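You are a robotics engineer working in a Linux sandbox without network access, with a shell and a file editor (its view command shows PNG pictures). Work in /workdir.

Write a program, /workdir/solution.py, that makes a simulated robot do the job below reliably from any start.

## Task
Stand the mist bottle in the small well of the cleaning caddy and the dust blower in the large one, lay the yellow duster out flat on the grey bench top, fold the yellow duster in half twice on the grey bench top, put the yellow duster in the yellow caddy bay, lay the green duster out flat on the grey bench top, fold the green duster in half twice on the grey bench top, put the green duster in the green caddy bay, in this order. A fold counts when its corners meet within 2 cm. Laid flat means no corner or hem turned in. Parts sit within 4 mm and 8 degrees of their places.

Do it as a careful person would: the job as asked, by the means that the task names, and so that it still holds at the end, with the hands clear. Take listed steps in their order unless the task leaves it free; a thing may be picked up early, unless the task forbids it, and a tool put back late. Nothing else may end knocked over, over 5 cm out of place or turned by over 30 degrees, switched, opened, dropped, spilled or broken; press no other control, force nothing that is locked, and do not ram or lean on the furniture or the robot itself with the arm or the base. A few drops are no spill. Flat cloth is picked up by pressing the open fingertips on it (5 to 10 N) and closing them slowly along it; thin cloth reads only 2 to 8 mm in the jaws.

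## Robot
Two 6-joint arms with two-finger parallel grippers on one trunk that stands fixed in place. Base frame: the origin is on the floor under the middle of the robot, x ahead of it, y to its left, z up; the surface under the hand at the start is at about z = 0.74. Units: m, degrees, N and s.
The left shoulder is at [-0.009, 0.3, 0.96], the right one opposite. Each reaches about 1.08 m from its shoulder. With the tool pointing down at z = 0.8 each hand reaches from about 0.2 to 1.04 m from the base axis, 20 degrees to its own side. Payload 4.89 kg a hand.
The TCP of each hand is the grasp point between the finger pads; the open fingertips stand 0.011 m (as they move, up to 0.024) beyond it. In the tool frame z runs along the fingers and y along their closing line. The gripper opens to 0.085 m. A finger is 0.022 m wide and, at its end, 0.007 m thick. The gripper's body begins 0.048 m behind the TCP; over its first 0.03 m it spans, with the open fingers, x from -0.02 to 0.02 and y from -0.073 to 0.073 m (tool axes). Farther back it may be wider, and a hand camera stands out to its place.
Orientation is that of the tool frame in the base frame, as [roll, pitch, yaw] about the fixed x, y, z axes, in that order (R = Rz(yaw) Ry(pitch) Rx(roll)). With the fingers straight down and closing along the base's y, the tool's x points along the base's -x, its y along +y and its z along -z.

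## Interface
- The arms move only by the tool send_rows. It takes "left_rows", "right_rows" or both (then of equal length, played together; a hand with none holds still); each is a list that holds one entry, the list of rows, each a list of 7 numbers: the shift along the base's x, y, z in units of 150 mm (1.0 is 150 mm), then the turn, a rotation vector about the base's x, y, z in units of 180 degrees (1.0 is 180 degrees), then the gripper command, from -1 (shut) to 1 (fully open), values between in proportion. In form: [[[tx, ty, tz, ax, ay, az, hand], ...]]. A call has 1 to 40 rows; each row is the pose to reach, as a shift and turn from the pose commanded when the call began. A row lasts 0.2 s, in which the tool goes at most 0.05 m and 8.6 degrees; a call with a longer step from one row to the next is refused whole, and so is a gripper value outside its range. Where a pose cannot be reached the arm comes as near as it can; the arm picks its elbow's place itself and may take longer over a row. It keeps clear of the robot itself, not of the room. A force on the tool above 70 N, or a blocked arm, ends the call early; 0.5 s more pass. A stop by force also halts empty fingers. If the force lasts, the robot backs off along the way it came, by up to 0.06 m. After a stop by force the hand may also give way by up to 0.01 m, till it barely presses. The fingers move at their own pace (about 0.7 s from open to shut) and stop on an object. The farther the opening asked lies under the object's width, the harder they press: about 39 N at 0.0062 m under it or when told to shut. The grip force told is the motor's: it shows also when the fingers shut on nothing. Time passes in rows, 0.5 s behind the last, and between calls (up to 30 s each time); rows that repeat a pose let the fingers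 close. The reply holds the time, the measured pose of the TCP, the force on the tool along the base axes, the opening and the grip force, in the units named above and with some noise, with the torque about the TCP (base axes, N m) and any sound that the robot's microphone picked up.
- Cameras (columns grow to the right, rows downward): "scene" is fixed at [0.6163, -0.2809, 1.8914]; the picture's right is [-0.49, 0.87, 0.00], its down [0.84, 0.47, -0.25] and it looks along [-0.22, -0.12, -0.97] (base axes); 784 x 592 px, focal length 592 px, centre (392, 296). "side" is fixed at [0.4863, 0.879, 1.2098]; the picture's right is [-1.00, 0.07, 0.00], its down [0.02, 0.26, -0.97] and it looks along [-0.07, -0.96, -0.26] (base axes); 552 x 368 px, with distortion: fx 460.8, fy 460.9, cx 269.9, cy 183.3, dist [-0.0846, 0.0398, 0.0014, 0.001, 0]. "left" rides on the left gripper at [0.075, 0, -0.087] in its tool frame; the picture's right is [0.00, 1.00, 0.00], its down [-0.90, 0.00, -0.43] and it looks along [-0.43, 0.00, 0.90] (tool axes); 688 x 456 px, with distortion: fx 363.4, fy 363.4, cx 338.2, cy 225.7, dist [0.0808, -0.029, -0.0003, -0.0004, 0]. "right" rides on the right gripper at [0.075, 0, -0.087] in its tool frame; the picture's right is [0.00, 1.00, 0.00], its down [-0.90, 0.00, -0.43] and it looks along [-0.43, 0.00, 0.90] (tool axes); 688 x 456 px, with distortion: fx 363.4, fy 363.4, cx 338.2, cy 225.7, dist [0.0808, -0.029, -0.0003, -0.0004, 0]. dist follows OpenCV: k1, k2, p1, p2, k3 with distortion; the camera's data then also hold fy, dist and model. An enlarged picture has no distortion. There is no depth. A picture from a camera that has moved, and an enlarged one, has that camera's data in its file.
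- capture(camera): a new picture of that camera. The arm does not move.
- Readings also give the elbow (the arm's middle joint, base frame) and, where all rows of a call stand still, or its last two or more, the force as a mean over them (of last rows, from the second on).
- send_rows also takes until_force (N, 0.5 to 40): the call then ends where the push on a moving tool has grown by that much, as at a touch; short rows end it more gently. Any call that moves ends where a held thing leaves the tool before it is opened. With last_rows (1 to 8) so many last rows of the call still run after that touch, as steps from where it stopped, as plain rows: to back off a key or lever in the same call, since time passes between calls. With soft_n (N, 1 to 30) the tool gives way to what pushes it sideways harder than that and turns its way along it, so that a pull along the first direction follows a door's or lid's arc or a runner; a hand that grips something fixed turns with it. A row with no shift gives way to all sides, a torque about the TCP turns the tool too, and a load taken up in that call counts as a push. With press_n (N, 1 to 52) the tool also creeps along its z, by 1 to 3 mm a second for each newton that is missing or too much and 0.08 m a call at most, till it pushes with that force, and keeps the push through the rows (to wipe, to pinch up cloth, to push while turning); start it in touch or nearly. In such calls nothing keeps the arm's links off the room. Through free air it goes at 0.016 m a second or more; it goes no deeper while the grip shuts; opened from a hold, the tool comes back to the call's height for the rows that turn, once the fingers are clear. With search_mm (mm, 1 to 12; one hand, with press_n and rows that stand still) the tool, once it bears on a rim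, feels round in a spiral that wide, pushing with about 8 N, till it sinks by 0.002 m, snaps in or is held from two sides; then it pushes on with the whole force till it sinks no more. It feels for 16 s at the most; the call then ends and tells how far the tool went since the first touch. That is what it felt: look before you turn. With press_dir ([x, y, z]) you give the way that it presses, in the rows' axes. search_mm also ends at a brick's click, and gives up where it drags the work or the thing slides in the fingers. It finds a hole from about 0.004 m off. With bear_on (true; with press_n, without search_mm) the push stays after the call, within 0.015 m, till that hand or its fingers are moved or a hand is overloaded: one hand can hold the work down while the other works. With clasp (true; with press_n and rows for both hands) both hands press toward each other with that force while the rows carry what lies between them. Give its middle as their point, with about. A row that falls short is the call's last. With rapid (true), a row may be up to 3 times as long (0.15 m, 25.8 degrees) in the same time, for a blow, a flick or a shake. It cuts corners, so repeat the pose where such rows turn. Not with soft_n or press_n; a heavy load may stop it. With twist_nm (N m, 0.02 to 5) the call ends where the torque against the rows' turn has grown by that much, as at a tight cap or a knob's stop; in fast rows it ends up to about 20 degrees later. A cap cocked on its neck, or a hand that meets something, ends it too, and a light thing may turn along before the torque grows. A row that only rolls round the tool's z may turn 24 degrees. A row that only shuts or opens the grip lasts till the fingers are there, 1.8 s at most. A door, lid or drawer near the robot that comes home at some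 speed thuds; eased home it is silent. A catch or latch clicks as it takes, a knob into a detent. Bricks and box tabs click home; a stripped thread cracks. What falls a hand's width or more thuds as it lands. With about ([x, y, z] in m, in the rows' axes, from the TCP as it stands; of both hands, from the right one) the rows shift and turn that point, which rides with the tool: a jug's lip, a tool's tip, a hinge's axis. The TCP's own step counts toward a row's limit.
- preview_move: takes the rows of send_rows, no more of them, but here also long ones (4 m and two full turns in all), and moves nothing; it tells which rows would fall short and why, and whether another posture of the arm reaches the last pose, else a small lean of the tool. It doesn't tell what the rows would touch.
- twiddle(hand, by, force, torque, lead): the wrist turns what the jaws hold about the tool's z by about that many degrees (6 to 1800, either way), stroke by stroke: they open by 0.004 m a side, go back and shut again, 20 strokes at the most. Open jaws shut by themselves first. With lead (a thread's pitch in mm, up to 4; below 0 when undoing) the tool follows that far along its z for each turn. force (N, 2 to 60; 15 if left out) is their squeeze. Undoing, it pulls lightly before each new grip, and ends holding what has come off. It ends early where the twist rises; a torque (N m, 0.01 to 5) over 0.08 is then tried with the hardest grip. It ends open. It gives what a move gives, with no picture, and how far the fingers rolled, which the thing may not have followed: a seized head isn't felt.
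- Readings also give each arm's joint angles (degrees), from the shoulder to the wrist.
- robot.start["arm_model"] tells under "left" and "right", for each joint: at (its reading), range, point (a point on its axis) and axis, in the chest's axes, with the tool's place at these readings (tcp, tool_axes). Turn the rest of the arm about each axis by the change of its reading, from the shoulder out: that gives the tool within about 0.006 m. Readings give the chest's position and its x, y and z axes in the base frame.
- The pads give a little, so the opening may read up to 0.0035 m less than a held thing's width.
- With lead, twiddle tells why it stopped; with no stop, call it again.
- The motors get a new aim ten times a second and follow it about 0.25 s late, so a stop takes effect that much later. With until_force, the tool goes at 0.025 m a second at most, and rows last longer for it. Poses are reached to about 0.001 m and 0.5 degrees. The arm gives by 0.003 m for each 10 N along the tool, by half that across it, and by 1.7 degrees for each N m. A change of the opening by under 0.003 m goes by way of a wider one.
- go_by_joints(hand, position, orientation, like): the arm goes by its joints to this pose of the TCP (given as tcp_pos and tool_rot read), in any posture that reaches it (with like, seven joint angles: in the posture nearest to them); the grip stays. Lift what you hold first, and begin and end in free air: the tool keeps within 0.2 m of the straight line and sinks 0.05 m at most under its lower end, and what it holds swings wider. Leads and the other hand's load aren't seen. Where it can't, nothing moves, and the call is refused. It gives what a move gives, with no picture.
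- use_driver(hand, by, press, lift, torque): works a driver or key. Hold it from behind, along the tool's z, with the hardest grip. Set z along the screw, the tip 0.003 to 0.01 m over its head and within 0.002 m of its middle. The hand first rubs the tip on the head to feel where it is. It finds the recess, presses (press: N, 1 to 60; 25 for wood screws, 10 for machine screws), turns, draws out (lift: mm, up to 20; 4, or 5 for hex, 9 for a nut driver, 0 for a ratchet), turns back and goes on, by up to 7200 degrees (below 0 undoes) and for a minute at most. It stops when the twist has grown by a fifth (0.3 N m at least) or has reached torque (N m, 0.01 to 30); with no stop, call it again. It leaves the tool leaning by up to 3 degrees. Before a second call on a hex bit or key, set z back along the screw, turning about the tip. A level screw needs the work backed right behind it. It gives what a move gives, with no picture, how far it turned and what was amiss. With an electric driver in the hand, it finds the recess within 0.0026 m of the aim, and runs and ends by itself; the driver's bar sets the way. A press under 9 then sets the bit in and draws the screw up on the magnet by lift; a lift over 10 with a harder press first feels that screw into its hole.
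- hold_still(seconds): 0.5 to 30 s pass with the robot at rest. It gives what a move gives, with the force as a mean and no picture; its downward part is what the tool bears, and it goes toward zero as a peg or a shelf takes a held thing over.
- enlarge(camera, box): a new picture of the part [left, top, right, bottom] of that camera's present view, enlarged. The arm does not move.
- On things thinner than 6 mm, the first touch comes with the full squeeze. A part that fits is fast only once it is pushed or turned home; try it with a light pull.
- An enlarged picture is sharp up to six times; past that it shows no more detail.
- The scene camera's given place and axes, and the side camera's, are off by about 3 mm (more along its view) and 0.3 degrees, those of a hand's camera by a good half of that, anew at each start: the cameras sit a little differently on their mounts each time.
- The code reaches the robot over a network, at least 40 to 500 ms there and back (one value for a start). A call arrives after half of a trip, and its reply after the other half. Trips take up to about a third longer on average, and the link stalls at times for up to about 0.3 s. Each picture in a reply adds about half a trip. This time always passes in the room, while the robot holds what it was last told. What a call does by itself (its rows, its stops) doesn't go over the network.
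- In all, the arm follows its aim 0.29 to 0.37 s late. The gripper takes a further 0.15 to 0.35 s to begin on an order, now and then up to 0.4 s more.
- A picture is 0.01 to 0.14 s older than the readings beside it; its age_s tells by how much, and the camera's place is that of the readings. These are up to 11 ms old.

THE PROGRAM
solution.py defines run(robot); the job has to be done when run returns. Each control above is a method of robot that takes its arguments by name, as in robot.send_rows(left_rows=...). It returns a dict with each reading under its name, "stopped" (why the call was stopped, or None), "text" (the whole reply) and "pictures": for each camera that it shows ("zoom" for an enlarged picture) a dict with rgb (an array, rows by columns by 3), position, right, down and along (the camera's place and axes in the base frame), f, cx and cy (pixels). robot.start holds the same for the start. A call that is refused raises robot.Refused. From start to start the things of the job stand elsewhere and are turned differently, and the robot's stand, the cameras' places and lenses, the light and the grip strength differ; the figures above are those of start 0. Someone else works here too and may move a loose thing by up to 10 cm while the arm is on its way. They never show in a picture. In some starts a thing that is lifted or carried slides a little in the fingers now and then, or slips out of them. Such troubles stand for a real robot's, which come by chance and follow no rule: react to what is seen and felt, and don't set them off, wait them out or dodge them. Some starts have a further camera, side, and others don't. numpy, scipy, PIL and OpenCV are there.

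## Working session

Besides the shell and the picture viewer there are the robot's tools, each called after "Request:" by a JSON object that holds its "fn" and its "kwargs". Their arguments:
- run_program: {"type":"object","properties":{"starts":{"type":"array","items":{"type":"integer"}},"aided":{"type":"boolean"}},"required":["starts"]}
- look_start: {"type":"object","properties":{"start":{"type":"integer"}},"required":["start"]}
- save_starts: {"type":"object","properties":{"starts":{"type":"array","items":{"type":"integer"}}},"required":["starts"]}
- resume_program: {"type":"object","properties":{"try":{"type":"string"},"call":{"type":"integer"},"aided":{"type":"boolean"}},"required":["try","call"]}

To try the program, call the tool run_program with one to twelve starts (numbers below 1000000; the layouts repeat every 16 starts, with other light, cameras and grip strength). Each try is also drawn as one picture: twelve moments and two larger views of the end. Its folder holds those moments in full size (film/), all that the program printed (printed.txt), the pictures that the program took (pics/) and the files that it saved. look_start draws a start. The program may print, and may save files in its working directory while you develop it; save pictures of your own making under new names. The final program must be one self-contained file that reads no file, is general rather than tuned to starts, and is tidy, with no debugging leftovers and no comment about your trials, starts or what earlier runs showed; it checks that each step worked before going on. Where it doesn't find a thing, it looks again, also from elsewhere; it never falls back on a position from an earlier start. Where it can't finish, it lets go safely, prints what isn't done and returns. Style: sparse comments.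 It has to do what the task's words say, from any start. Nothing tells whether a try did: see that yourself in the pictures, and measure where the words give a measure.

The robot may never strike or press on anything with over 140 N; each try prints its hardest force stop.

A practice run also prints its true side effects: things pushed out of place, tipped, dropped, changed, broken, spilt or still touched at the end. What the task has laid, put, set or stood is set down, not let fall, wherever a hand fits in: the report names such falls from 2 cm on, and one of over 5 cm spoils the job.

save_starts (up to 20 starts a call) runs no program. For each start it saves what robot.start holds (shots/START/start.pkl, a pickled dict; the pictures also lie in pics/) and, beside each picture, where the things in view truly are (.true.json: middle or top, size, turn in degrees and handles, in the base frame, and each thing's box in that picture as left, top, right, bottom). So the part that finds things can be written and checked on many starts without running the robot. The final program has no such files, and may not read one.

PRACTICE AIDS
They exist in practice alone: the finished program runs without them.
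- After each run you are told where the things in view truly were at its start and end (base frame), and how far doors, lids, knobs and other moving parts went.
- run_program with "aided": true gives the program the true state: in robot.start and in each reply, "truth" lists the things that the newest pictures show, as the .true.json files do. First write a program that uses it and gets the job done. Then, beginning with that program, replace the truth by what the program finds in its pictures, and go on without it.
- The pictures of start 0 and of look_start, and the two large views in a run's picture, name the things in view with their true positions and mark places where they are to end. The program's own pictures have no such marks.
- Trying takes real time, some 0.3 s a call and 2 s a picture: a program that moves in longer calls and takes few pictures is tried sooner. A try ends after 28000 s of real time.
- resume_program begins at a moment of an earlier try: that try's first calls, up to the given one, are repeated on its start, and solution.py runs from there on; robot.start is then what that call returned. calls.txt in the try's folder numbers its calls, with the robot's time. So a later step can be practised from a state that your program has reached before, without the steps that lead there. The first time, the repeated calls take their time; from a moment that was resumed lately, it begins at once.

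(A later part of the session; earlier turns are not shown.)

Request:
{"fn": "run_program", "kwargs": {"starts": [0,2,4,9,16,19,28,29,32,36,44,45]}}

```text
start 0: the program ran to its end; ended at 286 s after 116 calls; force stops 0; side effects: none; picture: runs/015_start0/film.png
truly, at the start (base frame, m): mist bottle middle [0.444, -0.123, 0.8], turned -54.0 degrees; dust blower middle [0.593, -0.365, 0.799], turned -172.0 degrees; yellow duster middle [0.555, -0.772, 0.765]; grey bench top top [0.648, -0.227, 0.74], turned -90.0 degrees; yellow caddy bay top [0.585, -0.192, 0.744], turned -90.0 degrees; green duster middle [0.712, -0.797, 0.762]; green caddy bay top [0.392, -0.192, 0.744], turned -90.0 degrees; cleaning caddy middle [0.488, -0.155, 0.753], turned -90.0 degrees; cloth tub middle [0.644, -0.78, 0.765], turned -99.0 degrees; teal t-shirt middle [0.607, 0.325, 0.774]; wash basket middle [0.51, 0.332, 0.775], turned -90.0 degrees
truly, at the end (base frame, m): mist bottle middle [0.444, -0.123, 0.8], turned -54.0 degrees; dust blower middle [0.593, -0.365, 0.799], turned -172.0 degrees; yellow duster middle [0.897, 0.01, 0.746]; grey bench top top [0.648, -0.227, 0.74], turned -90.0 degrees; yellow caddy bay top [0.585, -0.192, 0.744], turned -90.0 degrees; green duster middle [0.712, -0.797, 0.761]; green caddy bay top [0.392, -0.192, 0.744], turned -90.0 degrees; teal t-shirt middle [0.607, 0.325, 0.774]; wash basket middle [0.51, 0.332, 0.775], turned -90.0 degrees; teal t-shirt middle [0.413, 0.34, 0.774]

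start 2: the program ran to its end; ended at 531 s after 239 calls; force stops 0; side effects: cloth yellow is still touched; picture: runs/015_start2/film.png
truly, at the start (base frame, m): mist bottle middle [0.577, -0.19, 0.8], turned 116.0 degrees; dust blower middle [0.449, 0.076, 0.799], turned 167.0 degrees; yellow duster middle [0.668, -0.475, 0.765]; grey bench top top [0.598, -0.177, 0.74], turned -90.0 degrees; yellow caddy bay top [0.535, -0.142, 0.744], turned -90.0 degrees; green duster middle [0.513, -0.439, 0.762]; green caddy bay top [0.342, -0.142, 0.744], turned -90.0 degrees; cleaning caddy middle [0.438, -0.105, 0.753], turned -90.0 degrees; cloth tub middle [0.58, -0.46, 0.765], turned 77.0 degrees
truly, at the end (base frame, m): mist bottle middle [0.577, -0.19, 0.8], turned 116.0 degrees; dust blower middle [0.449, 0.076, 0.799], turned 167.0 degrees; yellow duster middle [0.772, -0.009, 0.745]; grey bench top top [0.598, -0.177, 0.74], turned -90.0 degrees; yellow caddy bay top [0.535, -0.142, 0.744], turned -90.0 degrees; green duster middle [0.513, -0.439, 0.761]; green caddy bay top [0.342, -0.142, 0.744], turned -90.0 degrees; cloth tub middle [0.58, -0.46, 0.765], turned 77.0 degrees; cleaning caddy middle [0.438, -0.105, 0.753], turned -90.0 degrees

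start 4: the program ran to its end; ended at 540 s after 209 calls; force stops 0; side effects: cloth yellow is still touched; picture: runs/015_start4/film.png
truly, at the start (base frame, m): mist bottle middle [0.456, -0.312, 0.796], turned -171.0 degrees; dust blower middle [0.534, -0.043, 0.811], turned 86.0 degrees; yellow duster middle [0.534, -0.71, 0.765]; grey bench top top [0.648, -0.227, 0.74], turned -90.0 degrees; yellow caddy bay top [0.585, -0.192, 0.744], turned -90.0 degrees; green duster middle [0.689, -0.746, 0.762]; green caddy bay top [0.392, -0.192, 0.744], turned -90.0 degrees; cleaning caddy middle [0.488, -0.155, 0.753], turned -90.0 degrees; cloth tub middle [0.622, -0.724, 0.765], turned -103.0 degrees; teal t-shirt middle [0.607, 0.325, 0.774]
truly, at the end (base frame, m): mist bottle middle [0.456, -0.312, 0.796], turned -171.0 degrees; dust blower middle [0.534, -0.043, 0.811], turned 86.0 degrees; yellow duster middle [0.827, -0.01, 0.745]; grey bench top top [0.648, -0.227, 0.74], turned -90.0 degrees; yellow caddy bay top [0.585, -0.192, 0.744], turned -90.0 degrees; green duster middle [0.689, -0.746, 0.761]; green caddy bay top [0.392, -0.192, 0.744], turned -90.0 degrees; cleaning caddy middle [0.488, -0.155, 0.753], turned -90.0 degrees; teal t-shirt middle [0.607, 0.325, 0.774]

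start 9: the program ran to its end; ended at 513 s after 225 calls; force stops 0; side effects: cloth yellow is still touched; picture: runs/015_start9/film.png
truly, at the start (base frame, m): mist bottle middle [0.433, -0.238, 0.8], turned -162.0 degrees; dust blower middle [0.545, -0.214, 0.803], turned 72.0 degrees; yellow duster middle [0.646, -0.594, 0.765]; grey bench top top [0.648, -0.227, 0.74], turned -90.0 degrees; yellow caddy bay top [0.585, -0.192, 0.744], turned -90.0 degrees; green duster middle [0.489, -0.569, 0.762]; green caddy bay top [0.392, -0.192, 0.744], turned -90.0 degrees; cloth tub middle [0.558, -0.586, 0.765], turned 81.0 degrees; cleaning caddy middle [0.488, -0.155, 0.753], turned -90.0 degrees
truly, at the end (base frame, m): mist bottle middle [0.433, -0.238, 0.8], turned -162.0 degrees; dust blower middle [0.545, -0.214, 0.803], turned 72.0 degrees; yellow duster middle [0.946, -0.003, 0.746]; grey bench top top [0.648, -0.227, 0.74], turned -90.0 degrees; yellow caddy bay top [0.585, -0.192, 0.744], turned -90.0 degrees; green duster middle [0.489, -0.569, 0.761]; green caddy bay top [0.392, -0.192, 0.744], turned -90.0 degrees; teal t-shirt middle [0.607, 0.325, 0.774]

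start 16: the program ran to its end; ended at 324 s after 143 calls; force stops 0; side effects: none; picture: runs/015_start16/film.png
truly, at the start (base frame, m): mist bottle middle [0.444, -0.123, 0.8], turned -54.0 degrees; dust blower middle [0.593, -0.365, 0.799], turned -172.0 degrees; yellow duster middle [0.555, -0.772, 0.765]; grey bench top top [0.648, -0.227, 0.74], turned -90.0 degrees; yellow caddy bay top [0.585, -0.192, 0.744], turned -90.0 degrees; green duster middle [0.712, -0.797, 0.762]; green caddy bay top [0.392, -0.192, 0.744], turned -90.0 degrees; cleaning caddy middle [0.488, -0.155, 0.753], turned -90.0 degrees; teal t-shirt middle [0.607, 0.325, 0.774]; wash basket middle [0.51, 0.332, 0.775], turned -90.0 degrees
truly, at the end (base frame, m): mist bottle middle [0.444, -0.123, 0.8], turned -54.0 degrees; dust blower middle [0.593, -0.365, 0.799], turned -172.0 degrees; yellow duster middle [0.87, -0.01, 0.745]; grey bench top top [0.648, -0.227, 0.74], turned -90.0 degrees; yellow caddy bay top [0.585, -0.192, 0.744], turned -90.0 degrees; green duster middle [0.712, -0.797, 0.761]; green caddy bay top [0.392, -0.192, 0.744], turned -90.0 degrees; teal t-shirt middle [0.607, 0.325, 0.774]; wash basket middle [0.51, 0.332, 0.775], turned -90.0 degrees; teal t-shirt middle [0.413, 0.34, 0.774]

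start 19: the program ran to its end; ended at 307 s after 119 calls; force stops 0; side effects: none; picture: runs/015_start19/film.png
truly, at the start (base frame, m): mist bottle middle [0.415, 0.122, 0.758], turned -88.0 degrees; dust blower middle [0.696, -0.403, 0.799], turned -126.0 degrees; yellow duster middle [0.513, -0.762, 0.765]; grey bench top top [0.648, -0.277, 0.74], turned -90.0 degrees; yellow caddy bay top [0.585, -0.242, 0.744], turned -90.0 degrees; green duster middle [0.67, -0.733, 0.762]; green caddy bay top [0.392, -0.242, 0.744], turned -90.0 degrees; cleaning caddy middle [0.488, -0.205, 0.753], turned -90.0 degrees; cloth tub middle [0.599, -0.74, 0.765], turned -80.0 degrees; teal t-shirt middle [0.607, 0.275, 0.774]; wash basket middle [0.51, 0.282, 0.775], turned -90.0 degrees; teal t-shirt middle [0.413, 0.29, 0.774]
truly, at the end (base frame, m): mist bottle middle [0.415, 0.122, 0.758], turned -88.0 degrees; dust blower middle [0.696, -0.403, 0.799], turned -126.0 degrees; yellow duster middle [0.813, -0.045, 0.747]; grey bench top top [0.648, -0.277, 0.74], turned -90.0 degrees; yellow caddy bay top [0.585, -0.242, 0.744], turned -90.0 degrees; green duster middle [0.669, -0.733, 0.761]; green caddy bay top [0.392, -0.242, 0.744], turned -90.0 degrees; teal t-shirt middle [0.607, 0.275, 0.774]; wash basket middle [0.51, 0.282, 0.775], turned -90.0 degrees; teal t-shirt middle [0.413, 0.29, 0.774]

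start 28: the program ran to its end; ended at 502 s after 237 calls; force stops 0; side effects: cloth yellow is still touched; picture: runs/015_start28/film.png
truly, at the start (base frame, m): mist bottle middle [0.425, 0.108, 0.766], turned -68.0 degrees; dust blower middle [0.509, 0.191, 0.799], turned 46.0 degrees; yellow duster middle [0.595, -0.363, 0.765]; grey bench top top [0.598, -0.077, 0.74], turned -90.0 degrees; yellow caddy bay top [0.534, -0.042, 0.744], turned -90.0 degrees; green duster middle [0.438, -0.389, 0.762]; green caddy bay top [0.341, -0.042, 0.744], turned -90.0 degrees; cleaning caddy middle [0.438, -0.005, 0.753], turned -90.0 degrees; cloth tub middle [0.509, -0.383, 0.765], turned 99.0 degrees
truly, at the end (base frame, m): mist bottle middle [0.425, 0.108, 0.766], turned -68.0 degrees; dust blower middle [0.509, 0.191, 0.799], turned 46.0 degrees; yellow duster middle [0.771, 0.006, 0.746]; grey bench top top [0.598, -0.077, 0.74], turned -90.0 degrees; yellow caddy bay top [0.534, -0.042, 0.744], turned -90.0 degrees; green duster middle [0.438, -0.389, 0.761]; green caddy bay top [0.341, -0.042, 0.744], turned -90.0 degrees; cloth tub middle [0.509, -0.383, 0.765], turned 99.0 degrees; cleaning caddy middle [0.438, -0.005, 0.753], turned -90.0 degrees

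start 29: the program ran to its end; ended at 291 s after 130 calls; force stops 0; side effects: none; picture: runs/015_start29/film.png
truly, at the start (base frame, m): mist bottle middle [0.449, -0.048, 0.796], turned 102.0 degrees; dust blower middle [0.649, -0.386, 0.799], turned -50.0 degrees; yellow duster middle [0.649, -0.582, 0.765]; grey bench top top [0.648, -0.277, 0.74], turned -90.0 degrees; yellow caddy bay top [0.585, -0.242, 0.744], turned -90.0 degrees; green duster middle [0.493, -0.611, 0.762]; green caddy bay top [0.392, -0.242, 0.744], turned -90.0 degrees; cloth tub middle [0.563, -0.604, 0.765], turned 101.0 degrees; cleaning caddy middle [0.488, -0.205, 0.753], turned -90.0 degrees
truly, at the end (base frame, m): mist bottle middle [0.449, -0.048, 0.796], turned 102.0 degrees; dust blower middle [0.649, -0.386, 0.799], turned -50.0 degrees; yellow duster middle [0.855, -0.048, 0.746]; grey bench top top [0.648, -0.277, 0.74], turned -90.0 degrees; yellow caddy bay top [0.585, -0.242, 0.744], turned -90.0 degrees; green duster middle [0.493, -0.611, 0.761]; green caddy bay top [0.392, -0.242, 0.744], turned -90.0 degrees; teal t-shirt middle [0.607, 0.275, 0.774]; wash basket middle [0.51, 0.282, 0.775], turned -90.0 degrees; teal t-shirt middle [0.413, 0.29, 0.774]

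start 32: the program ran to its end; ended at 503 s after 235 calls; force stops 0; side effects: cloth yellow is still touched; picture: runs/015_start32/film.png
truly, at the start (base frame, m): mist bottle middle [0.444, -0.123, 0.8], turned -54.0 degrees; dust blower middle [0.593, -0.365, 0.799], turned -172.0 degrees; yellow duster middle [0.555, -0.772, 0.765]; grey bench top top [0.648, -0.227, 0.74], turned -90.0 degrees; yellow caddy bay top [0.585, -0.192, 0.744], turned -90.0 degrees; green duster middle [0.712, -0.797, 0.762]; green caddy bay top [0.392, -0.192, 0.744], turned -90.0 degrees; cleaning caddy middle [0.488, -0.155, 0.753], turned -90.0 degrees
truly, at the end (base frame, m): mist bottle middle [0.444, -0.123, 0.8], turned -54.0 degrees; dust blower middle [0.593, -0.365, 0.799], turned -172.0 degrees; yellow duster middle [0.93, -0.004, 0.744]; grey bench top top [0.648, -0.227, 0.74], turned -90.0 degrees; yellow caddy bay top [0.585, -0.192, 0.744], turned -90.0 degrees; green duster middle [0.712, -0.797, 0.761]; green caddy bay top [0.392, -0.192, 0.744], turned -90.0 degrees; teal t-shirt middle [0.607, 0.325, 0.774]

start 36: the program ran to its end; ended at 575 s after 220 calls; force stops 0; side effects: cloth yellow is still touched; picture: runs/015_start36/film.png
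truly, at the start (base frame, m): mist bottle middle [0.456, -0.312, 0.796], turned -171.0 degrees; dust blower middle [0.534, -0.043, 0.811], turned 86.0 degrees; yellow duster middle [0.534, -0.71, 0.765]; grey bench top top [0.648, -0.227, 0.74], turned -90.0 degrees; yellow caddy bay top [0.585, -0.192, 0.744], turned -90.0 degrees; green duster middle [0.689, -0.746, 0.762]; green caddy bay top [0.392, -0.192, 0.744], turned -90.0 degrees; cleaning caddy middle [0.488, -0.155, 0.753], turned -90.0 degrees; cloth tub middle [0.622, -0.724, 0.765], turned -103.0 degrees
truly, at the end (base frame, m): mist bottle middle [0.456, -0.312, 0.796], turned -171.0 degrees; dust blower middle [0.534, -0.043, 0.811], turned 86.0 degrees; yellow duster middle [0.839, -0.014, 0.745]; grey bench top top [0.648, -0.227, 0.74], turned -90.0 degrees; yellow caddy bay top [0.585, -0.192, 0.744], turned -90.0 degrees; green duster middle [0.689, -0.746, 0.761]; green caddy bay top [0.392, -0.192, 0.744], turned -90.0 degrees; cleaning caddy middle [0.488, -0.155, 0.753], turned -90.0 degrees

start 44: the program ran to its end; ended at 591 s after 279 calls; force stops 0; side effects: cloth yellow is still touched; picture: runs/015_start44/film.png
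truly, at the start (base frame, m): mist bottle middle [0.425, 0.108, 0.766], turned -68.0 degrees; dust blower middle [0.509, 0.191, 0.799], turned 46.0 degrees; yellow duster middle [0.595, -0.363, 0.765]; grey bench top top [0.598, -0.077, 0.74], turned -90.0 degrees; yellow caddy bay top [0.534, -0.042, 0.744], turned -90.0 degrees; green duster middle [0.438, -0.389, 0.762]; green caddy bay top [0.341, -0.042, 0.744], turned -90.0 degrees; cleaning caddy middle [0.438, -0.005, 0.753], turned -90.0 degrees; cloth tub middle [0.508, -0.383, 0.765], turned 99.0 degrees
truly, at the end (base frame, m): mist bottle middle [0.425, 0.108, 0.766], turned -68.0 degrees; dust blower middle [0.509, 0.191, 0.799], turned 46.0 degrees; yellow duster middle [0.791, -0.016, 0.743]; grey bench top top [0.598, -0.077, 0.74], turned -90.0 degrees; yellow caddy bay top [0.534, -0.042, 0.744], turned -90.0 degrees; green duster middle [0.438, -0.389, 0.761]; green caddy bay top [0.341, -0.042, 0.744], turned -90.0 degrees; cleaning caddy middle [0.438, -0.005, 0.753], turned -90.0 degrees; cloth tub middle [0.508, -0.383, 0.765], turned 99.0 degrees; teal t-shirt middle [0.557, 0.474, 0.774]; wash basket middle [0.46, 0.482, 0.775], turned -90.0 degrees

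start 45: the program ran to its end; ended at 502 s after 216 calls; force stops 0; side effects: cloth yellow is still touched; picture: runs/015_start45/film.png
truly, at the start (base frame, m): mist bottle middle [0.449, -0.048, 0.796], turned 102.0 degrees; dust blower middle [0.649, -0.386, 0.799], turned -50.0 degrees; yellow duster middle [0.649, -0.582, 0.765]; grey bench top top [0.648, -0.277, 0.74], turned -90.0 degrees; yellow caddy bay top [0.585, -0.242, 0.744], turned -90.0 degrees; green duster middle [0.493, -0.611, 0.762]; green caddy bay top [0.392, -0.242, 0.744], turned -90.0 degrees; cloth tub middle [0.563, -0.604, 0.765], turned 101.0 degrees; cleaning caddy middle [0.488, -0.205, 0.753], turned -90.0 degrees; teal t-shirt middle [0.607, 0.275, 0.774]; wash basket middle [0.51, 0.282, 0.775], turned -90.0 degrees
truly, at the end (base frame, m): mist bottle middle [0.449, -0.048, 0.796], turned 102.0 degrees; dust blower middle [0.649, -0.386, 0.799], turned -50.0 degrees; yellow duster middle [0.782, -0.05, 0.746]; grey bench top top [0.648, -0.277, 0.74], turned -90.0 degrees; yellow caddy bay top [0.585, -0.242, 0.744], turned -90.0 degrees; green duster middle [0.493, -0.611, 0.761]; green caddy bay top [0.392, -0.242, 0.744], turned -90.0 degrees; cleaning caddy middle [0.488, -0.205, 0.753], turned -90.0 degrees; teal t-shirt middle [0.607, 0.275, 0.774]; wash basket middle [0.51, 0.282, 0.775], turned -90.0 degrees; teal t-shirt middle [0.413, 0.29, 0.774]
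```

```bash
cd /workdir; for d in runs/015_start*; do grep -h "TRIAL" $d/log.txt | sed "s/^[^ ]* TRIAL/${d#runs/015_start}/" | awk '{s=$1; $1=""; print $0, "S"s, NR}'; done | sort; grep -h CRASH -A12 runs/015_start*/log.txt | tail -20
```

```text
 (0.014 0.04 9) off 0 lean 0 w 2.1 2.1 S36 7
 (0.014 0.04 9) off 0 lean 0 w 2.9 2.9 S32 1
 (0.014 0.04 9) off 0 lean 0 w 3.1 3.1 S9 7
 (0.014 0.04 9) off 0 lean 0 w 3.6 3.6 S2 7
 (0.014 0.04 9) off 0.075 lean 0 w 2 2 S28 5
 (0.014 0.04 9) off 0.075 lean 0 w 3.2 3.2 S44 8
 (0.014 0.04 9) off 0.075 lean 0 w 4.2 4.2 S45 8
 (0.04 0.04 9) off -0.075 lean 0 w 1.9 1.9 S2 6
 (0.04 0.04 9) off 0 lean 0 w 2.7 2.7 S4 7
 (0.04 0.04 9) off 0 lean 0 w 4.1 4.1 S9 1
 (0.04 0.04 9) off 0.075 lean 0 w 2.8 2.8 S45 2
 (0.04 0.04 9) off 0.075 lean 0 w 4.1 4.1 S32 2
 (0.04 0.06 9) off -0.075 lean 0 w 8.7 3 S28 3
 (0.04 0.06 9) off -0.075 lean 0 w 8.8 3.8 S9 3
 (0.04 0.06 9) off 0 lean 0 w 3.7 3.7 S45 4
 (0.04 0.06 9) off 0.075 lean 0 w 2.5 2.5 S2 8
 (0.04 0.06 9) off 0.075 lean 0 w 3.3 3.3 S4 8
 (0.07 0.04 20) off -0.075 lean 0 w 1.7 1.7 S36 6
 (0.07 0.04 20) off -0.075 lean 0 w 4 4 S32 3
 (0.07 0.04 20) off 0 lean 0 w 2.4 2.4 S4 1
 (0.07 0.04 20) off 0.075 lean 0 w 1.9 1.9 S28 8
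 (0.07 0.04 4) off -0.075 lean 0 w 1.8 1.8 S36 3
 (0.07 0.04 4) off -0.075 lean 0 w 2.7 1.9 S45 6
 (0.07 0.04 4) off 0 lean 0 w 2 2 S44 1
 (0.07 0.04 4) off 0 lean 0 w 3.8 3.8 S32 7
 (0.07 0.04 4) off 0.075 lean 0 w 1.9 1.9 S2 2
 (0.07 0.04 4) off 0.075 lean 0 w 2.4 2.4 S4 2
 (0.07 0.04 40) off -0.075 lean 0 w 3.2 3.2 S45 3
 (0.07 0.04 40) off -0.075 lean 0 w 3.9 3.9 S32 6
 (0.07 0.04 40) off 0 lean 0 w 1.9 1.9 S2 1
 (0.07 0.04 40) off 0 lean 0 w 3.7 3.7 S4 4
 (0.07 0.04 40) off 0.075 lean 0 w 2.7 2.7 S9 2
 (0.07 0.04 40) off 0.075 lean 0 w 3.9 3.9 S44 5
 (0.07 0.04 9 fast) off 0 lean 0 w 2 2 S28 1
 (0.07 0.04 9 fast) off 0 lean 0 w 3.2 3.2 S9 4
 (0.07 0.04 9 fast) off 0 lean 0 w 4.6 4.6 S45 7
 (0.07 0.04 9 fast) off 0 lean 0 w 8.7 8.3 S2 4
 (0.07 0.04 9 fast) off 0.075 lean 0 w 2 2 S36 2
 (0.07 0.04 9 fast) off 0.075 lean 0 w 2.8 2.8 S4 5
 (0.07 0.04 9 fast) off 0.075 lean 0 w 3.6 3.6 S44 2
 (0.07 0.04 9 fast) off 0.075 lean 0 w 4.1 4.1 S32 5
 (0.07 0.04 9 lean) off 0 lean 32 w 2.7 2.7 S28 7
 (0.07 0.04 9 lean) off 0.075 lean 32 w 2 2 S9 8
 (0.07 0.04 9 lean) off 0.075 lean 32 w 2.3 2.3 S45 5
 (0.07 0.04 9 lean) off 0.075 lean 32 w 2.7 2.7 S36 8
 (0.07 0.04 9 lean) off 0.075 lean 32 w 3.4 3.3 S2 5
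 (0.07 0.06 20) off 0 lean 0 w 2.8 2.8 S28 4
 (0.07 0.06 20) off 0 lean 0 w 2.9 2.9 S36 1
 (0.07 0.06 20) off 0 lean 0 w 3.1 3.1 S44 7
 (0.07 0.06 20) off 0.075 lean 0 w 4.4 4.4 S32 8
 (0.07 0.085 9) off -0.075 lean 0 w 3.1 3.1 S9 6
 (0.07 0.085 9) off -0.075 lean 0 w 3.2 3.2 S28 6
 (0.07 0.085 9) off -0.075 lean 0 w 9.5 9.1 S44 3
 (0.14 0.04 9) off -0.075 lean 0 w 3.5 3.5 S4 3
 (0.14 0.04 9) off -0.075 lean 0 w 9.8 9.5 S44 6
 (0.14 0.04 9) off 0.075 lean 0 w 2.3 2.3 S36 5
 (edge 0.05 9) off -0.075 lean 0 w 3.2 3.2 S4 6
 (edge 0.05 9) off -0.075 lean 0 w 3.6 3.6 S2 3
 (edge 0.05 9) off 0 lean 0 w 2.7 2.7 S32 4
 (edge 0.05 9) off 0 lean 0 w 3.3 3.3 S44 4
 (edge 0.05 9) off 0 lean 0 w 3.3 3.3 S45 1
 (edge 0.05 9) off 0 lean 0 w 4 4 S36 4
 (edge 0.05 9) off 0.075 lean 0 w 3 3 S28 2
 (edge 0.05 9) off 0.075 lean 0 w 3.8 3.3 S9 5
```

```bash
cd /workdir; cat > dev/story.py <<'E'
import sys,glob,re
run=sys.argv[1]
for d in sorted(glob.glob(f'/workdir/runs/{run}_start*'),key=lambda d:int(re.findall(r'\d+',d)[-1])):
    if len(sys.argv)>2 and d.split('start')[-1] not in sys.argv[2].split(','): continue
    out=[]
    for l in open(d+'/log.txt'):
        w=l.split()
        if len(w)<2: continue
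        if w[1]=='look': out.append(f"[{w[2][1:]}:{float(w[5]):.2f}]")
        elif w[1]=='taut': out.append(f"{float(w[2])*100:.0f}{'+' if w[8]=='True' else '-'}")
        elif w[1]=='kind' and w[2]!='A': out[-1]+=w[2]
        elif w[1]=='drawn': out.append('d')
        elif w[1]=='MISHAP': out.append('M('+' '.join(w[2:7])[:22]+')')
        elif w[1] in('tilt','TRIAL','AGAIN','TIGHT','CRASH','cannot','trail','FOLD','STEP'): out.append(w[1]+(''.join(w[2:5]) if w[1] in('tilt','STEP','FOLD') else ''))
    print(d.split('start')[-1],l.split()[0],' '.join(out).replace('TRIAL','T'))
E
python3 dev/story.py 015
```

```text
0 [286|1171|c116] TIGHT [01:0.16] M(the cloth is not in) [02:0.17] 17+ [03:0.25] 19-B [04:0.42] 27-D [05:0.39] 23-B [06:0.44] 22-B [07:0.44] [08:0.37] 17+ [09:0.72]
2 [531|1688|c239] TIGHT [01:0.21] 17-B [02:0.27] 23+ [03:0.37] M(stopped in row 9 (righ) [04:0.42] 10+ [05:0.62] 19-C [06:0.87] 19-C [07:0.88] d d [08:0.93] d d [09:0.94] d d [10:0.99] d [11:0.99] 21-C [12:0.96] tilt28 [13:0.50] T [14:0.48] T [15:0.48] T [16:0.47] T [17:0.48] T [18:0.44] T [19:0.44] T [20:0.46] T AGAIN
4 [540|1696|c209] TIGHT [01:0.19] 15-C [02:0.29] 16-C [03:0.30] 18-B [04:0.29] 14+ [05:0.30] [06:0.34] 16-D [07:0.73] 22-B [08:0.84] tilt28 [09:0.50] T [10:0.49] T [11:0.47] T [12:0.47] T [13:0.48] T [14:0.47] T [15:0.47] T [16:0.47] T AGAIN
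9 [512|1633|c225] TIGHT [01:0.27] 24-B [02:0.51] 20-D [03:0.84] d d [04:0.87] d [05:0.96] tilt28 [06:0.49] T [07:0.49] T [08:0.48] T [09:0.46] T [10:0.46] T [11:0.45] T [12:0.42] T [13:0.43] T AGAIN [14:0.44] 20-B [15:0.42] 14+ [16:0.44] 19+ [17:0.40] [18:0.43] 17+
16 [324|1170|c143] TIGHT [01:0.19] 28-C [02:0.48] 18+ [03:0.91] M(the cloth is not in) [04:0.87] 17-D [05:0.85] 18-C [06:0.89] 21-B [07:0.84] 19-B [08:0.81] 13-D [09:0.75] 11-C [10:0.65] 15+ [11:0.78]
19 [306|1175|c119] TIGHT [01:0.27] 29-C [02:0.44] 16+ [03:0.45] 13+ [04:0.44] 18-D [05:0.41] [06:0.28] 16-D [07:0.41] 14-C [08:0.62] 19-B [09:0.73]
28 [502|1524|c237] TIGHT [01:0.26] 11-D [02:0.34] 27+ [03:0.45] 20-B [04:0.64] 15+ [05:0.63] 14-D [06:0.76] 19-D [07:0.92] d d [08:0.94] d [09:0.96] d [10:0.96] d [11:0.96] 19-C [12:0.94] tilt28 [13:0.50] T [14:0.49] T [15:0.50] T [16:0.49] T [17:0.46] T [18:0.47] T [19:0.43] T [20:0.42] T AGAIN
29 [291|1149|c130] TIGHT [01:0.21] 9+ [02:0.21] 13+ [03:0.18] 17+ [04:0.22] [05:0.40] 20+ [06:0.68] 18-B [07:0.88] 18-C [08:0.68] 15-D [09:0.65] 15+ [10:0.76]
32 [503|1745|c235] TIGHT [01:0.22] 10-C [02:0.35] 15+ [03:0.56] 20-D [04:0.93] d d [05:0.97] d [06:0.97] tilt28 [07:0.49] T [08:0.49] T [09:0.48] T [10:0.47] T [11:0.45] T [12:0.45] T [13:0.44] T [14:0.43] T AGAIN [15:0.42] 20+ [16:0.43] 21-D [17:0.32] 19-B [18:0.41] [19:0.45] 19+
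36 [574|1559|c220] TIGHT [01:0.16] 18-B [02:0.49] 14-D [03:0.59] 20+ [04:0.89] d d [05:0.93] d d [06:0.94] d [07:0.95] d [08:0.95] 20-B [09:0.87] d d [10:0.94] d [11:0.97] tilt28 [12:0.50] T [13:0.47] T [14:0.47] T [15:0.47] T [16:0.46] T [17:0.47] T [18:0.46] T [19:0.46] T AGAIN
44 [591|1743|c279] TIGHT [01:0.30] 24+ [02:0.49] 14-B [03:0.52] 14-D [04:0.59] 23-B [05:0.81] 19-B [06:0.81] 17-D [07:0.89] d d [08:0.93] d [09:0.95] d [10:0.96] d [11:0.98] tilt28 [12:0.50] T [13:0.49] T [14:0.49] T [15:0.45] T [16:0.45] T [17:0.45] T [18:0.46] T [19:0.44] T AGAIN [20:0.43] 20+ [21:0.47] 17+ [22:0.43] 12+ [23:0.74] 24-D
45 [502|1725|c216] TIGHT [01:0.32] 16-C [02:0.39] 25+ [03:0.53] 19-C [04:0.87] d d [05:0.94] d d [06:0.98] tilt40 [07:0.50] T [08:0.48] T [09:0.48] T [10:0.48] T [11:0.46] T [12:0.47] T [13:0.45] T [14:0.47] T AGAIN [15:0.47] 20+ [16:0.47] 19+ [17:0.43] 19-D
```

```bash
cd /workdir; python3 dev/seq.py 015 0,16,19,29,4 11 crop :11; grep -h "look" runs/015_start{2,28,36}/log.txt | sed -n '7,12p;28,32p;47,51p' | cut -c1-140
```

```text
[216|911|c90] look L07 right area 0.8823 sides [0.249,0.254,0.236,0.242] top 0.02794 corners (0.8635 0.1493 0.1298 0 0)
[238|959|c100] look L08 right area 0.925 sides [0.273,0.26,0.248,0.279] top 0.01632 corners (0.9474 0.7922 0.09045 0 0)
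[259|1009|c110] look L09 right area 0.9442 sides [0.279,0.271,0.289,0.271] top 0.01454 corners (0.928 0.8405 0.7478 0.1463 0)
[276|1044|c120] look L10 right area 0.986 sides [0.278,0.292,0.292,0.272] top 0.01054 corners (0.8957 0.8649 0.8589 0.1495 0)
[288|1066|c127] look L11 right area 0.994 sides [0.278,0.29,0.275,0.291] top 0.009732 corners (0.9603 0.9419 0.919 0.05053 0.02531)
[318|1158|c141] look L12 right area 0.9552 sides [0.266,0.268,0.266,0.288] top 0.01563 corners (0.9236 0.8426 0.4778 0.4737 0.06486)
[216|864|c102] look L08 right area 0.9448 sides [0.277,0.266,0.267,0.289] top 0.01278 corners (0.9881 0.9587 0.9149 0.8905 0)
[227|886|c109] look L09 right area 0.9565 sides [0.283,0.273,0.268,0.286] top 0.01276 corners (1 0.9539 0.8741 0.8598 0)
[240|910|c116] look L10 right area 0.9581 sides [0.283,0.272,0.274,0.285] top 0.01146 corners (1 0.9838 0.8929 0.8656 0)
[251|932|c123] look L11 right area 0.9617 sides [0.284,0.274,0.272,0.285] top 0.01121 corners (0.9972 0.9895 0.9536 0.8903 0)
[280|1021|c137] look L12 right area 0.9368 sides [0.279,0.243,0.258,0.284] top 0.01808 corners (1 0.9577 0.868 0.08731 0)
[210|752|c79] look L07 right area 0.9455 sides [0.264,0.283,0.281,0.273] top 0.01428 corners (1 0.9466 0.9388 0.8644)
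[226|771|c86] look L08 right area 0.9463 sides [0.265,0.283,0.282,0.274] top 0.01384 corners (0.9865 0.9838 0.9319 0.8998)
[266|877|c102] look L09 right area 0.8729 sides [0.245,0.263,0.261,0.28] top 0.01891 corners (0.9471 0.9209 0.8223 0.3691 0.08447)
[292|922|c112] look L10 right area 0.9434 sides [0.279,0.269,0.284,0.282] top 0.01282 corners (0.9801 0.9404 0.9124 0.7419)
[306|947|c119] look L11 right area 0.9664 sides [0.279,0.288,0.282,0.281] top 0.01156 corners (1 0.9766 0.957 0.9263)
```

View /tmp/m.png

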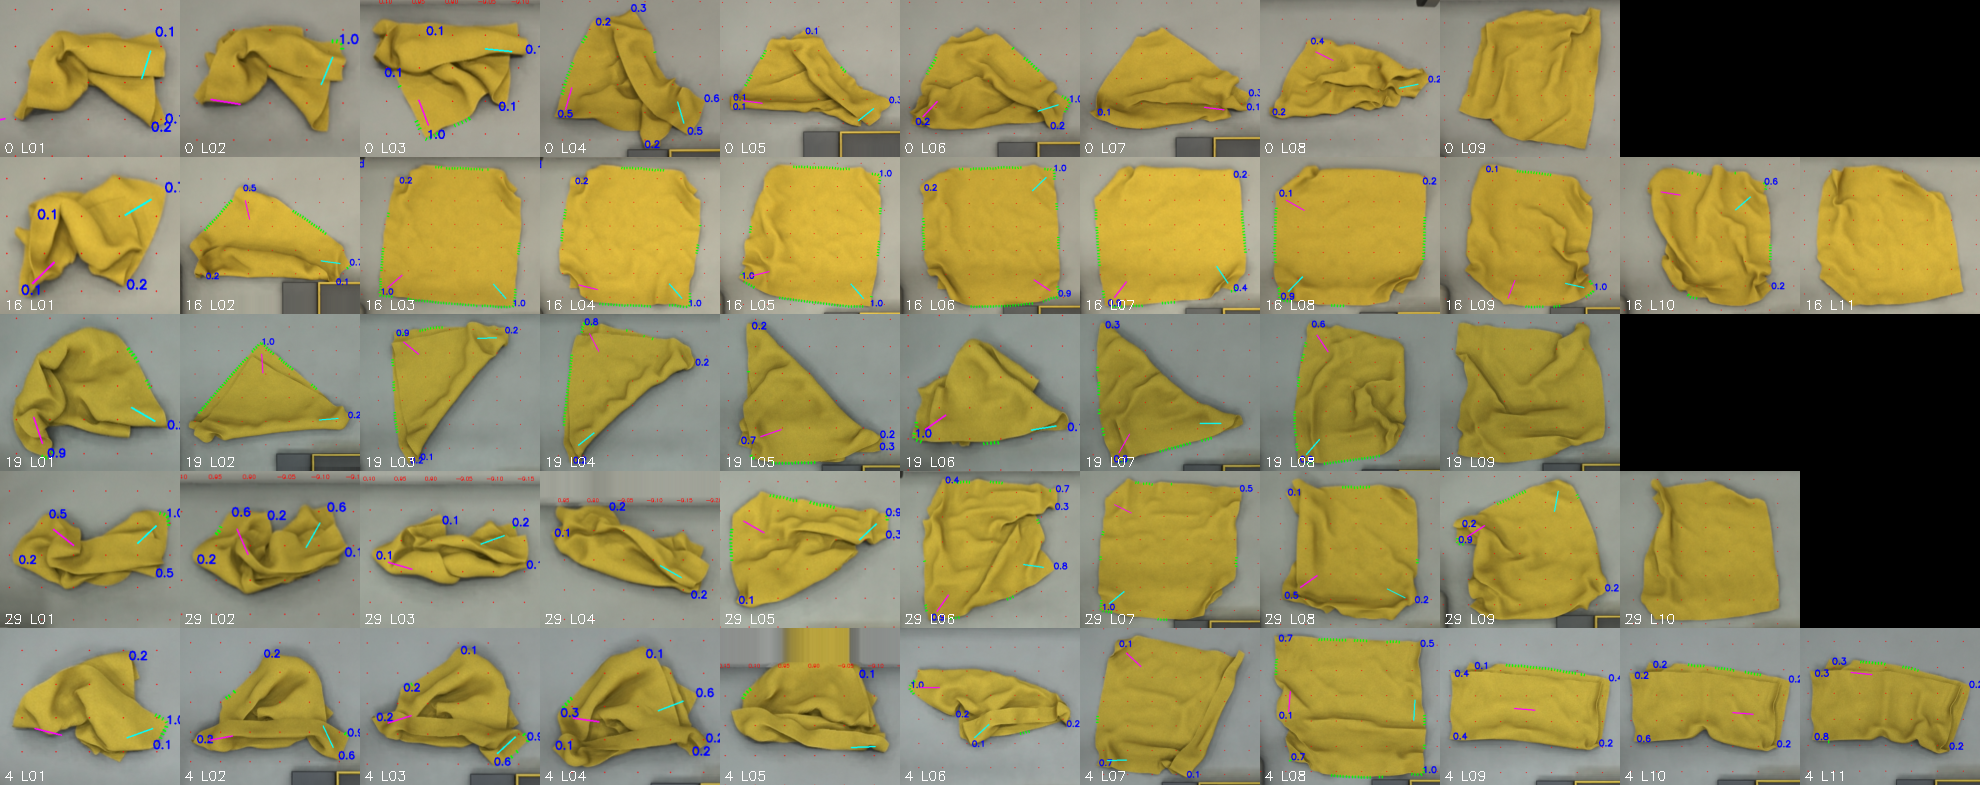

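```bash
cd /workdir; cat > dev/pick.py <<'E'
import sys,cv2,numpy as np
# pick.py run cols width start:L ...   (picture over height map, cropped to the cloth)
run,cols,w=sys.argv[1],int(sys.argv[2]),int(sys.argv[3]); ims=[]; both='rgb' not in sys.argv
for x in sys.argv[4:]:
    if ':' not in x: continue
    s,ls=x.split(':')
    for l in ls.split(','):
        im=cv2.imread(f'/workdir/runs/{run}_start{s}/L{int(l):02d}.png'); W=im.shape[1]//2
        ys,xs=np.nonzero(im[:,W:].max(2)); m=(int((xs.min()+xs.max())/2),int((ys.min()+ys.max())/2)); n=int(max(np.ptp(xs),np.ptp(ys)))+40
        a,b=[cv2.resize(cv2.getRectSubPix(np.ascontiguousarray(x),(n,n),m),(w,w),interpolation=cv2.INTER_AREA) for x in (im[:,:W],im[:,W:])]
        cv2.putText(a,f'{s}:{l}',(4,w-5),0,0.5,(255,255,255),1); ims.append(np.vstack([a,b]) if both else a)
ims+=[ims[0]*0]*(-len(ims)%cols)
cv2.imwrite('/tmp/m.png',np.vstack([np.hstack(ims[i:i+cols]) for i in range(0,len(ims),cols)]))
E
python3 dev/pick.py 015 6 325 16:3,5,6,7 2:6,7 28:7,12 36:4,9 44:5,7
```

```text
(no output)
```

View /tmp/m.png

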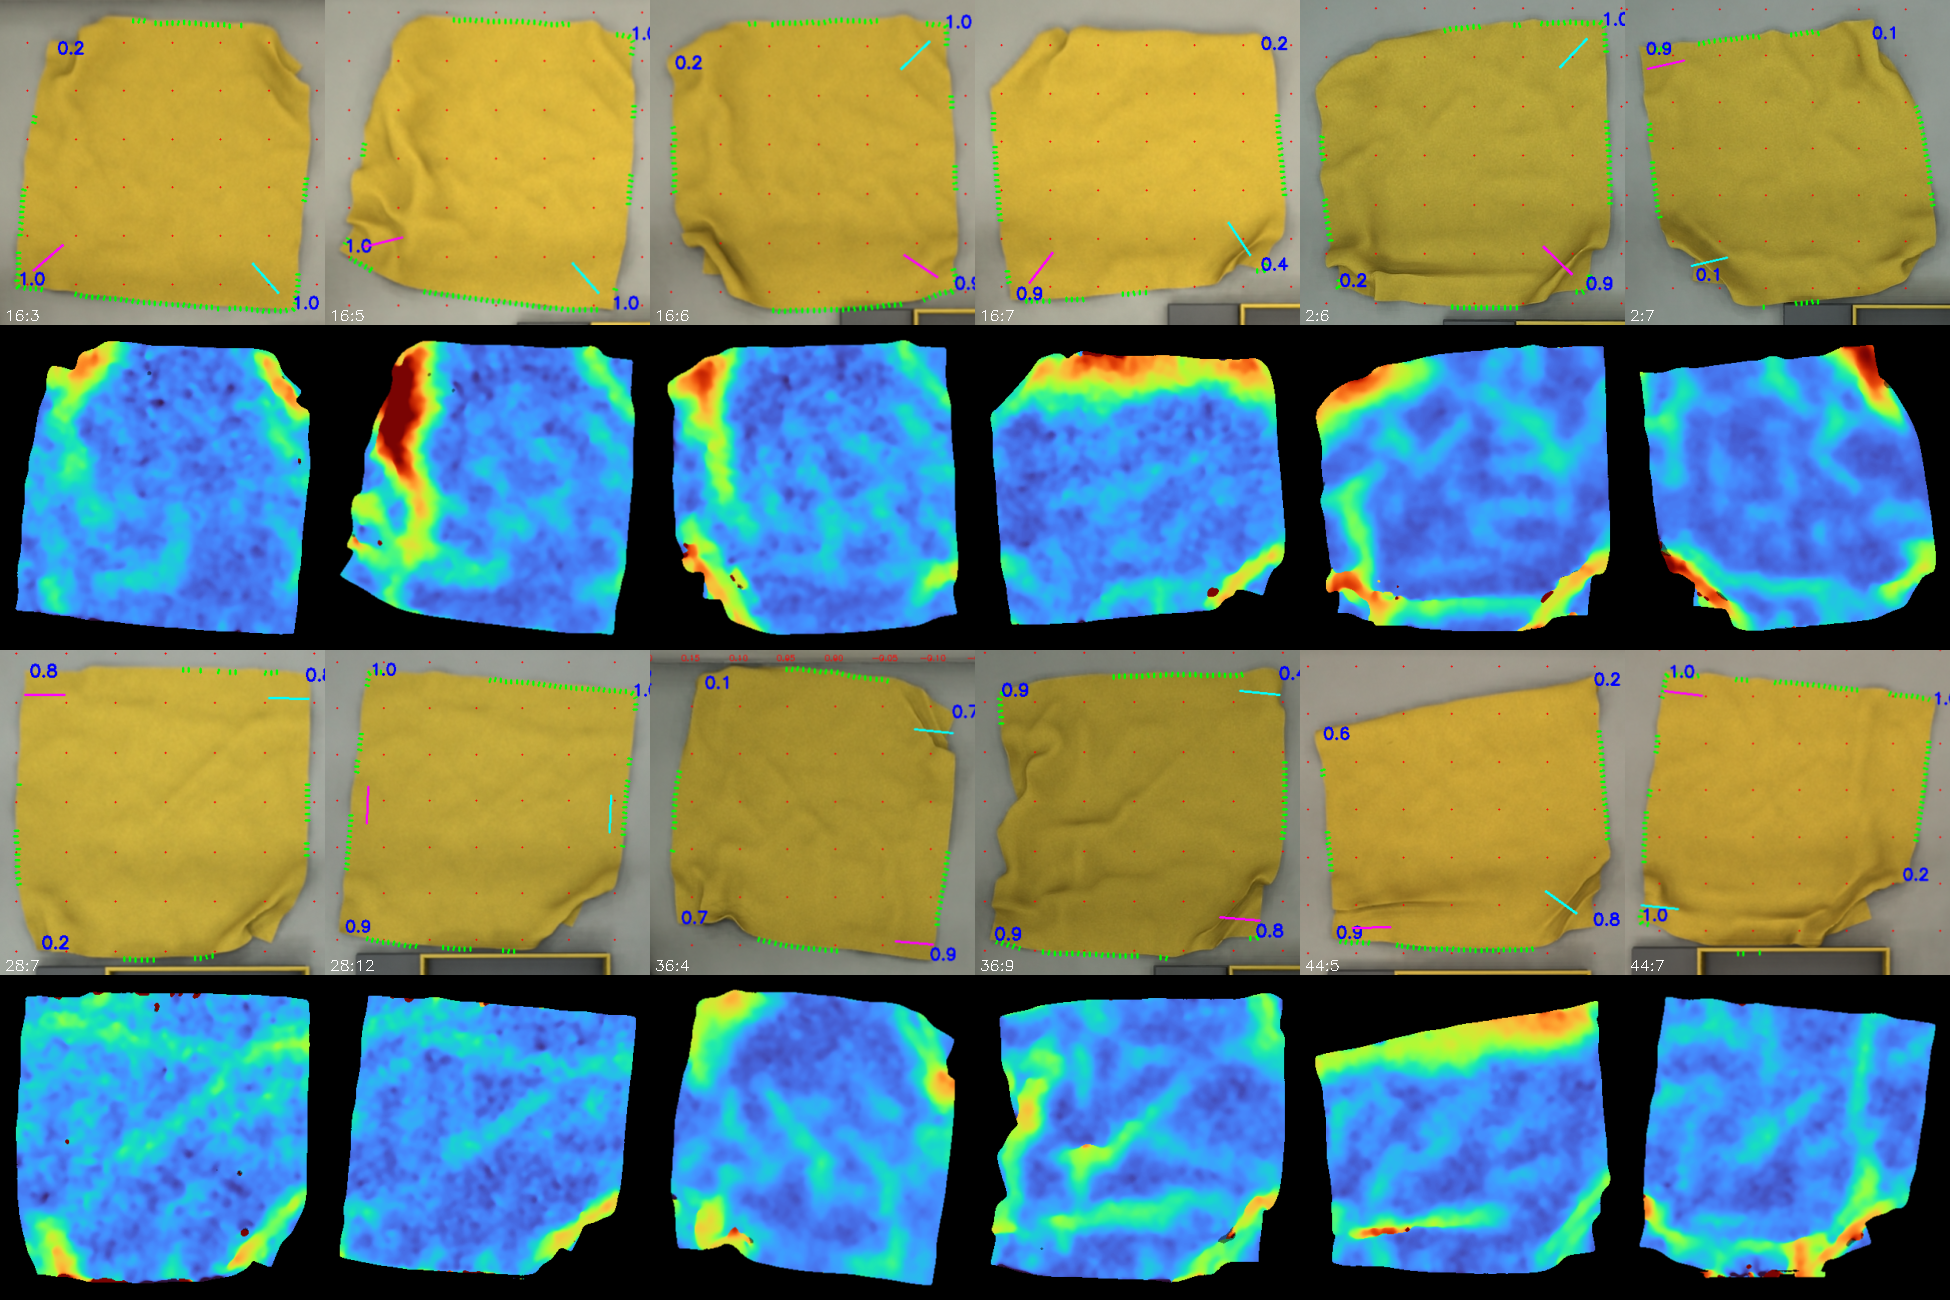

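```bash
cd /workdir; for s in 19 0 4 29 32 45 9; do echo -n "$s: "; awk '/look/{printf "[%.2f] ",$6} /taut/{printf "d%.0f(%.1f,%.1f) ",$3*100,$10*1000,$11*1000} /TRIAL/{printf "T"}' runs/015_start$s/log.txt | sed 's/\(T\[[0-9.]*\] \)*T/T/'; echo; done; grep -h "unpinched" runs/015_start{16,2,28,44}/log.txt | sed 's/.*unpinched //' | awk '{printf "%s z=%s Fz=%s | ", substr($1,1,1), $4, $10}' | cut -c1-2600
```

```text
19: [0.27] d29(3.2,2.7) [0.44] d16(2.7,4.4) [0.45] d13(3.3,4.1) [0.44] d18(3.1,3.1) [0.41] [0.28] d16(3.3,8.4) [0.41] d14(2.1,3.6) [0.62] d19(2.8,1.9) [0.73] 
0: [0.16] [0.17] d17(3.0,5.9) [0.25] d19(2.0,6.6) [0.42] d27(2.6,5.3) [0.39] d23(3.2,5.7) [0.44] d22(4.0,5.5) [0.44] [0.37] d17(2.5,3.7) [0.72] 
4: [0.19] d15(4.0,3.3) [0.29] d16(5.1,3.2) [0.30] d18(3.9,3.0) [0.29] d14(2.6,4.4) [0.30] [0.34] d16(1.9,3.9) [0.73] d22(2.9,2.6) [0.84] [0.50] T
29: [0.21] d9(4.3,3.3) [0.21] d13(5.8,4.1) [0.18] d17(3.8,4.5) [0.22] [0.40] d20(2.0,3.4) [0.68] d18(2.0,2.6) [0.88] d18(2.3,2.8) [0.68] d15(3.0,4.0) [0.65] d15(2.5,2.7) [0.76] 
32: [0.22] d10(4.0,2.3) [0.35] d15(2.1,3.4) [0.56] d20(2.5,1.8) [0.93] [0.97] [0.97] [0.49] T[0.42] d20(2.6,2.8) [0.43] d21(3.7,0.7) [0.32] d19(3.6,2.3) [0.41] [0.45] d19(2.4,2.5) 
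45: [0.32] d16(2.7,3.4) [0.39] d25(3.7,3.5) [0.53] d19(4.0,2.2) [0.87] [0.94] [0.98] [0.50] T[0.47] d20(3.0,3.0) [0.47] d19(3.9,3.4) [0.43] d19(3.7,3.1) 
9: [0.27] d24(2.6,2.4) [0.51] d20(2.6,2.8) [0.84] [0.87] [0.96] [0.49] T[0.44] d20(3.3,2.3) [0.42] d14(4.6,2.7) [0.44] d19(5.3,3.5) [0.40] [0.43] d17(3.2,4.5) 
r z=0.7653] Fz=-0.7] | l z=0.7643] Fz=-0.5] | l z=0.7682] Fz=-0.9] | r z=0.7679] Fz=0.3] | l z=0.7689] Fz=0.2] | r z=0.7665] Fz=0.1] | l z=0.7688] Fz=-0.3] | r z=0.768] Fz=0.3] | l z=0.7675] Fz=0.0] | r z=0.7675] Fz=0.3] | l z=0.7665] Fz=-0.2] | r z=0.7684] Fz=0.3] | l z=0.7671] Fz=-0.1] | r z=0.7632] Fz=-0.4] | r z=0.7696] Fz=-0.8] | l z=0.7689] Fz=-0.1] | l z=0.7694] Fz=1.3] | r z=0.7655] Fz=-0.2] | r z=0.7638] Fz=5.4] | l z=0.763] Fz=-1.1] | r z=0.7673] Fz=-0.5] | l z=0.7676] Fz=0.4] | l z=0.7683] Fz=-0.2] | r z=0.7674] Fz=-0.5] | l z=0.763] Fz=2.1] | r z=0.7648] Fz=-0.2] | l z=0.7653] Fz=0.2] | r z=0.7659] Fz=0.3] | l z=0.7646] Fz=4.0] | l z=0.7646] Fz=4.6] | l z=0.7632] Fz=2.1] | l z=0.7644] Fz=4.9] | l z=0.766] Fz=5.9] | l z=0.7644] Fz=4.0] | l z=0.7644] Fz=3.8] | l z=0.7612] Fz=1.5] | l z=0.7653] Fz=1.1] | r z=0.7634] Fz=1.3] | r z=0.7643] Fz=-0.2] | l z=0.7627] Fz=1.4] | l z=0.7662] Fz=-0.4] | r z=0.7683] Fz=0.5] | r z=0.7655] Fz=0.4] | l z=0.7672] Fz=0.8] | l z=0.7647] Fz=0.3] | r z=0.7663] Fz=0.4] | l z=0.7686] Fz=-0.3] | r z=0.7664] Fz=-0.2] | l z=0.7629] Fz=1.2] | r z=0.7647] Fz=0.3] | l z=0.7647] Fz=3.0] | l z=0.7631] Fz=1.8] | l z=0.7611] Fz=2.4] | l z=0.7607] Fz=3.0] | l z=0.7648] Fz=3.2] | l z=0.753] Fz=5.1] | l z=0.7664] Fz=4.3] | l z=0.7644] Fz=3.9] | r z=0.7686] Fz=0.3] | l z=0.7655] Fz=-0.3] | l z=0.7642] Fz=1.2] | r z=0.7637] Fz=5.2] | l z=0.7681] Fz=0.3] | r z=0.7699] Fz=-0.4] | l z=0.7643] Fz=-0.1] | r z=0.7647] Fz=-0.3] | l z=0.7667] Fz=-0.4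] | r z=0.7665] Fz=0.9] | l z=0.7701] Fz=0.0] | r z=0.7634] Fz=-0.1] | l z=0.7644] Fz=4.3] | l z=0.7645] Fz=4.0] | l z=0.7529] Fz=7.8] | l z=0.7629] Fz=0.8] | l z=0.7643] Fz=3.2] | l z=0.7649] Fz=2.6] | l z=0.7608] Fz=1.6] | l z=0.7644] Fz=3.9] | r z=0.7646] Fz=-0.1] | l z=0.7648] Fz=-0.1] | r z=0.7676] Fz=0.0] | l z=0.7636] Fz=-0.3] | r z=0.7639] Fz=2.2] | l z=0.764] Fz=-0.3] | l z=0.7649] Fz=0.0] | r z=0.7653] Fz=-0.7] | 
```

```bash
cd /workdir; python3 dev/pick.py 015 7 280 19:2,3,4,5,6,7,8 32:14,15,16,17,18,19,3 rgb
```

```text
(no output)
```

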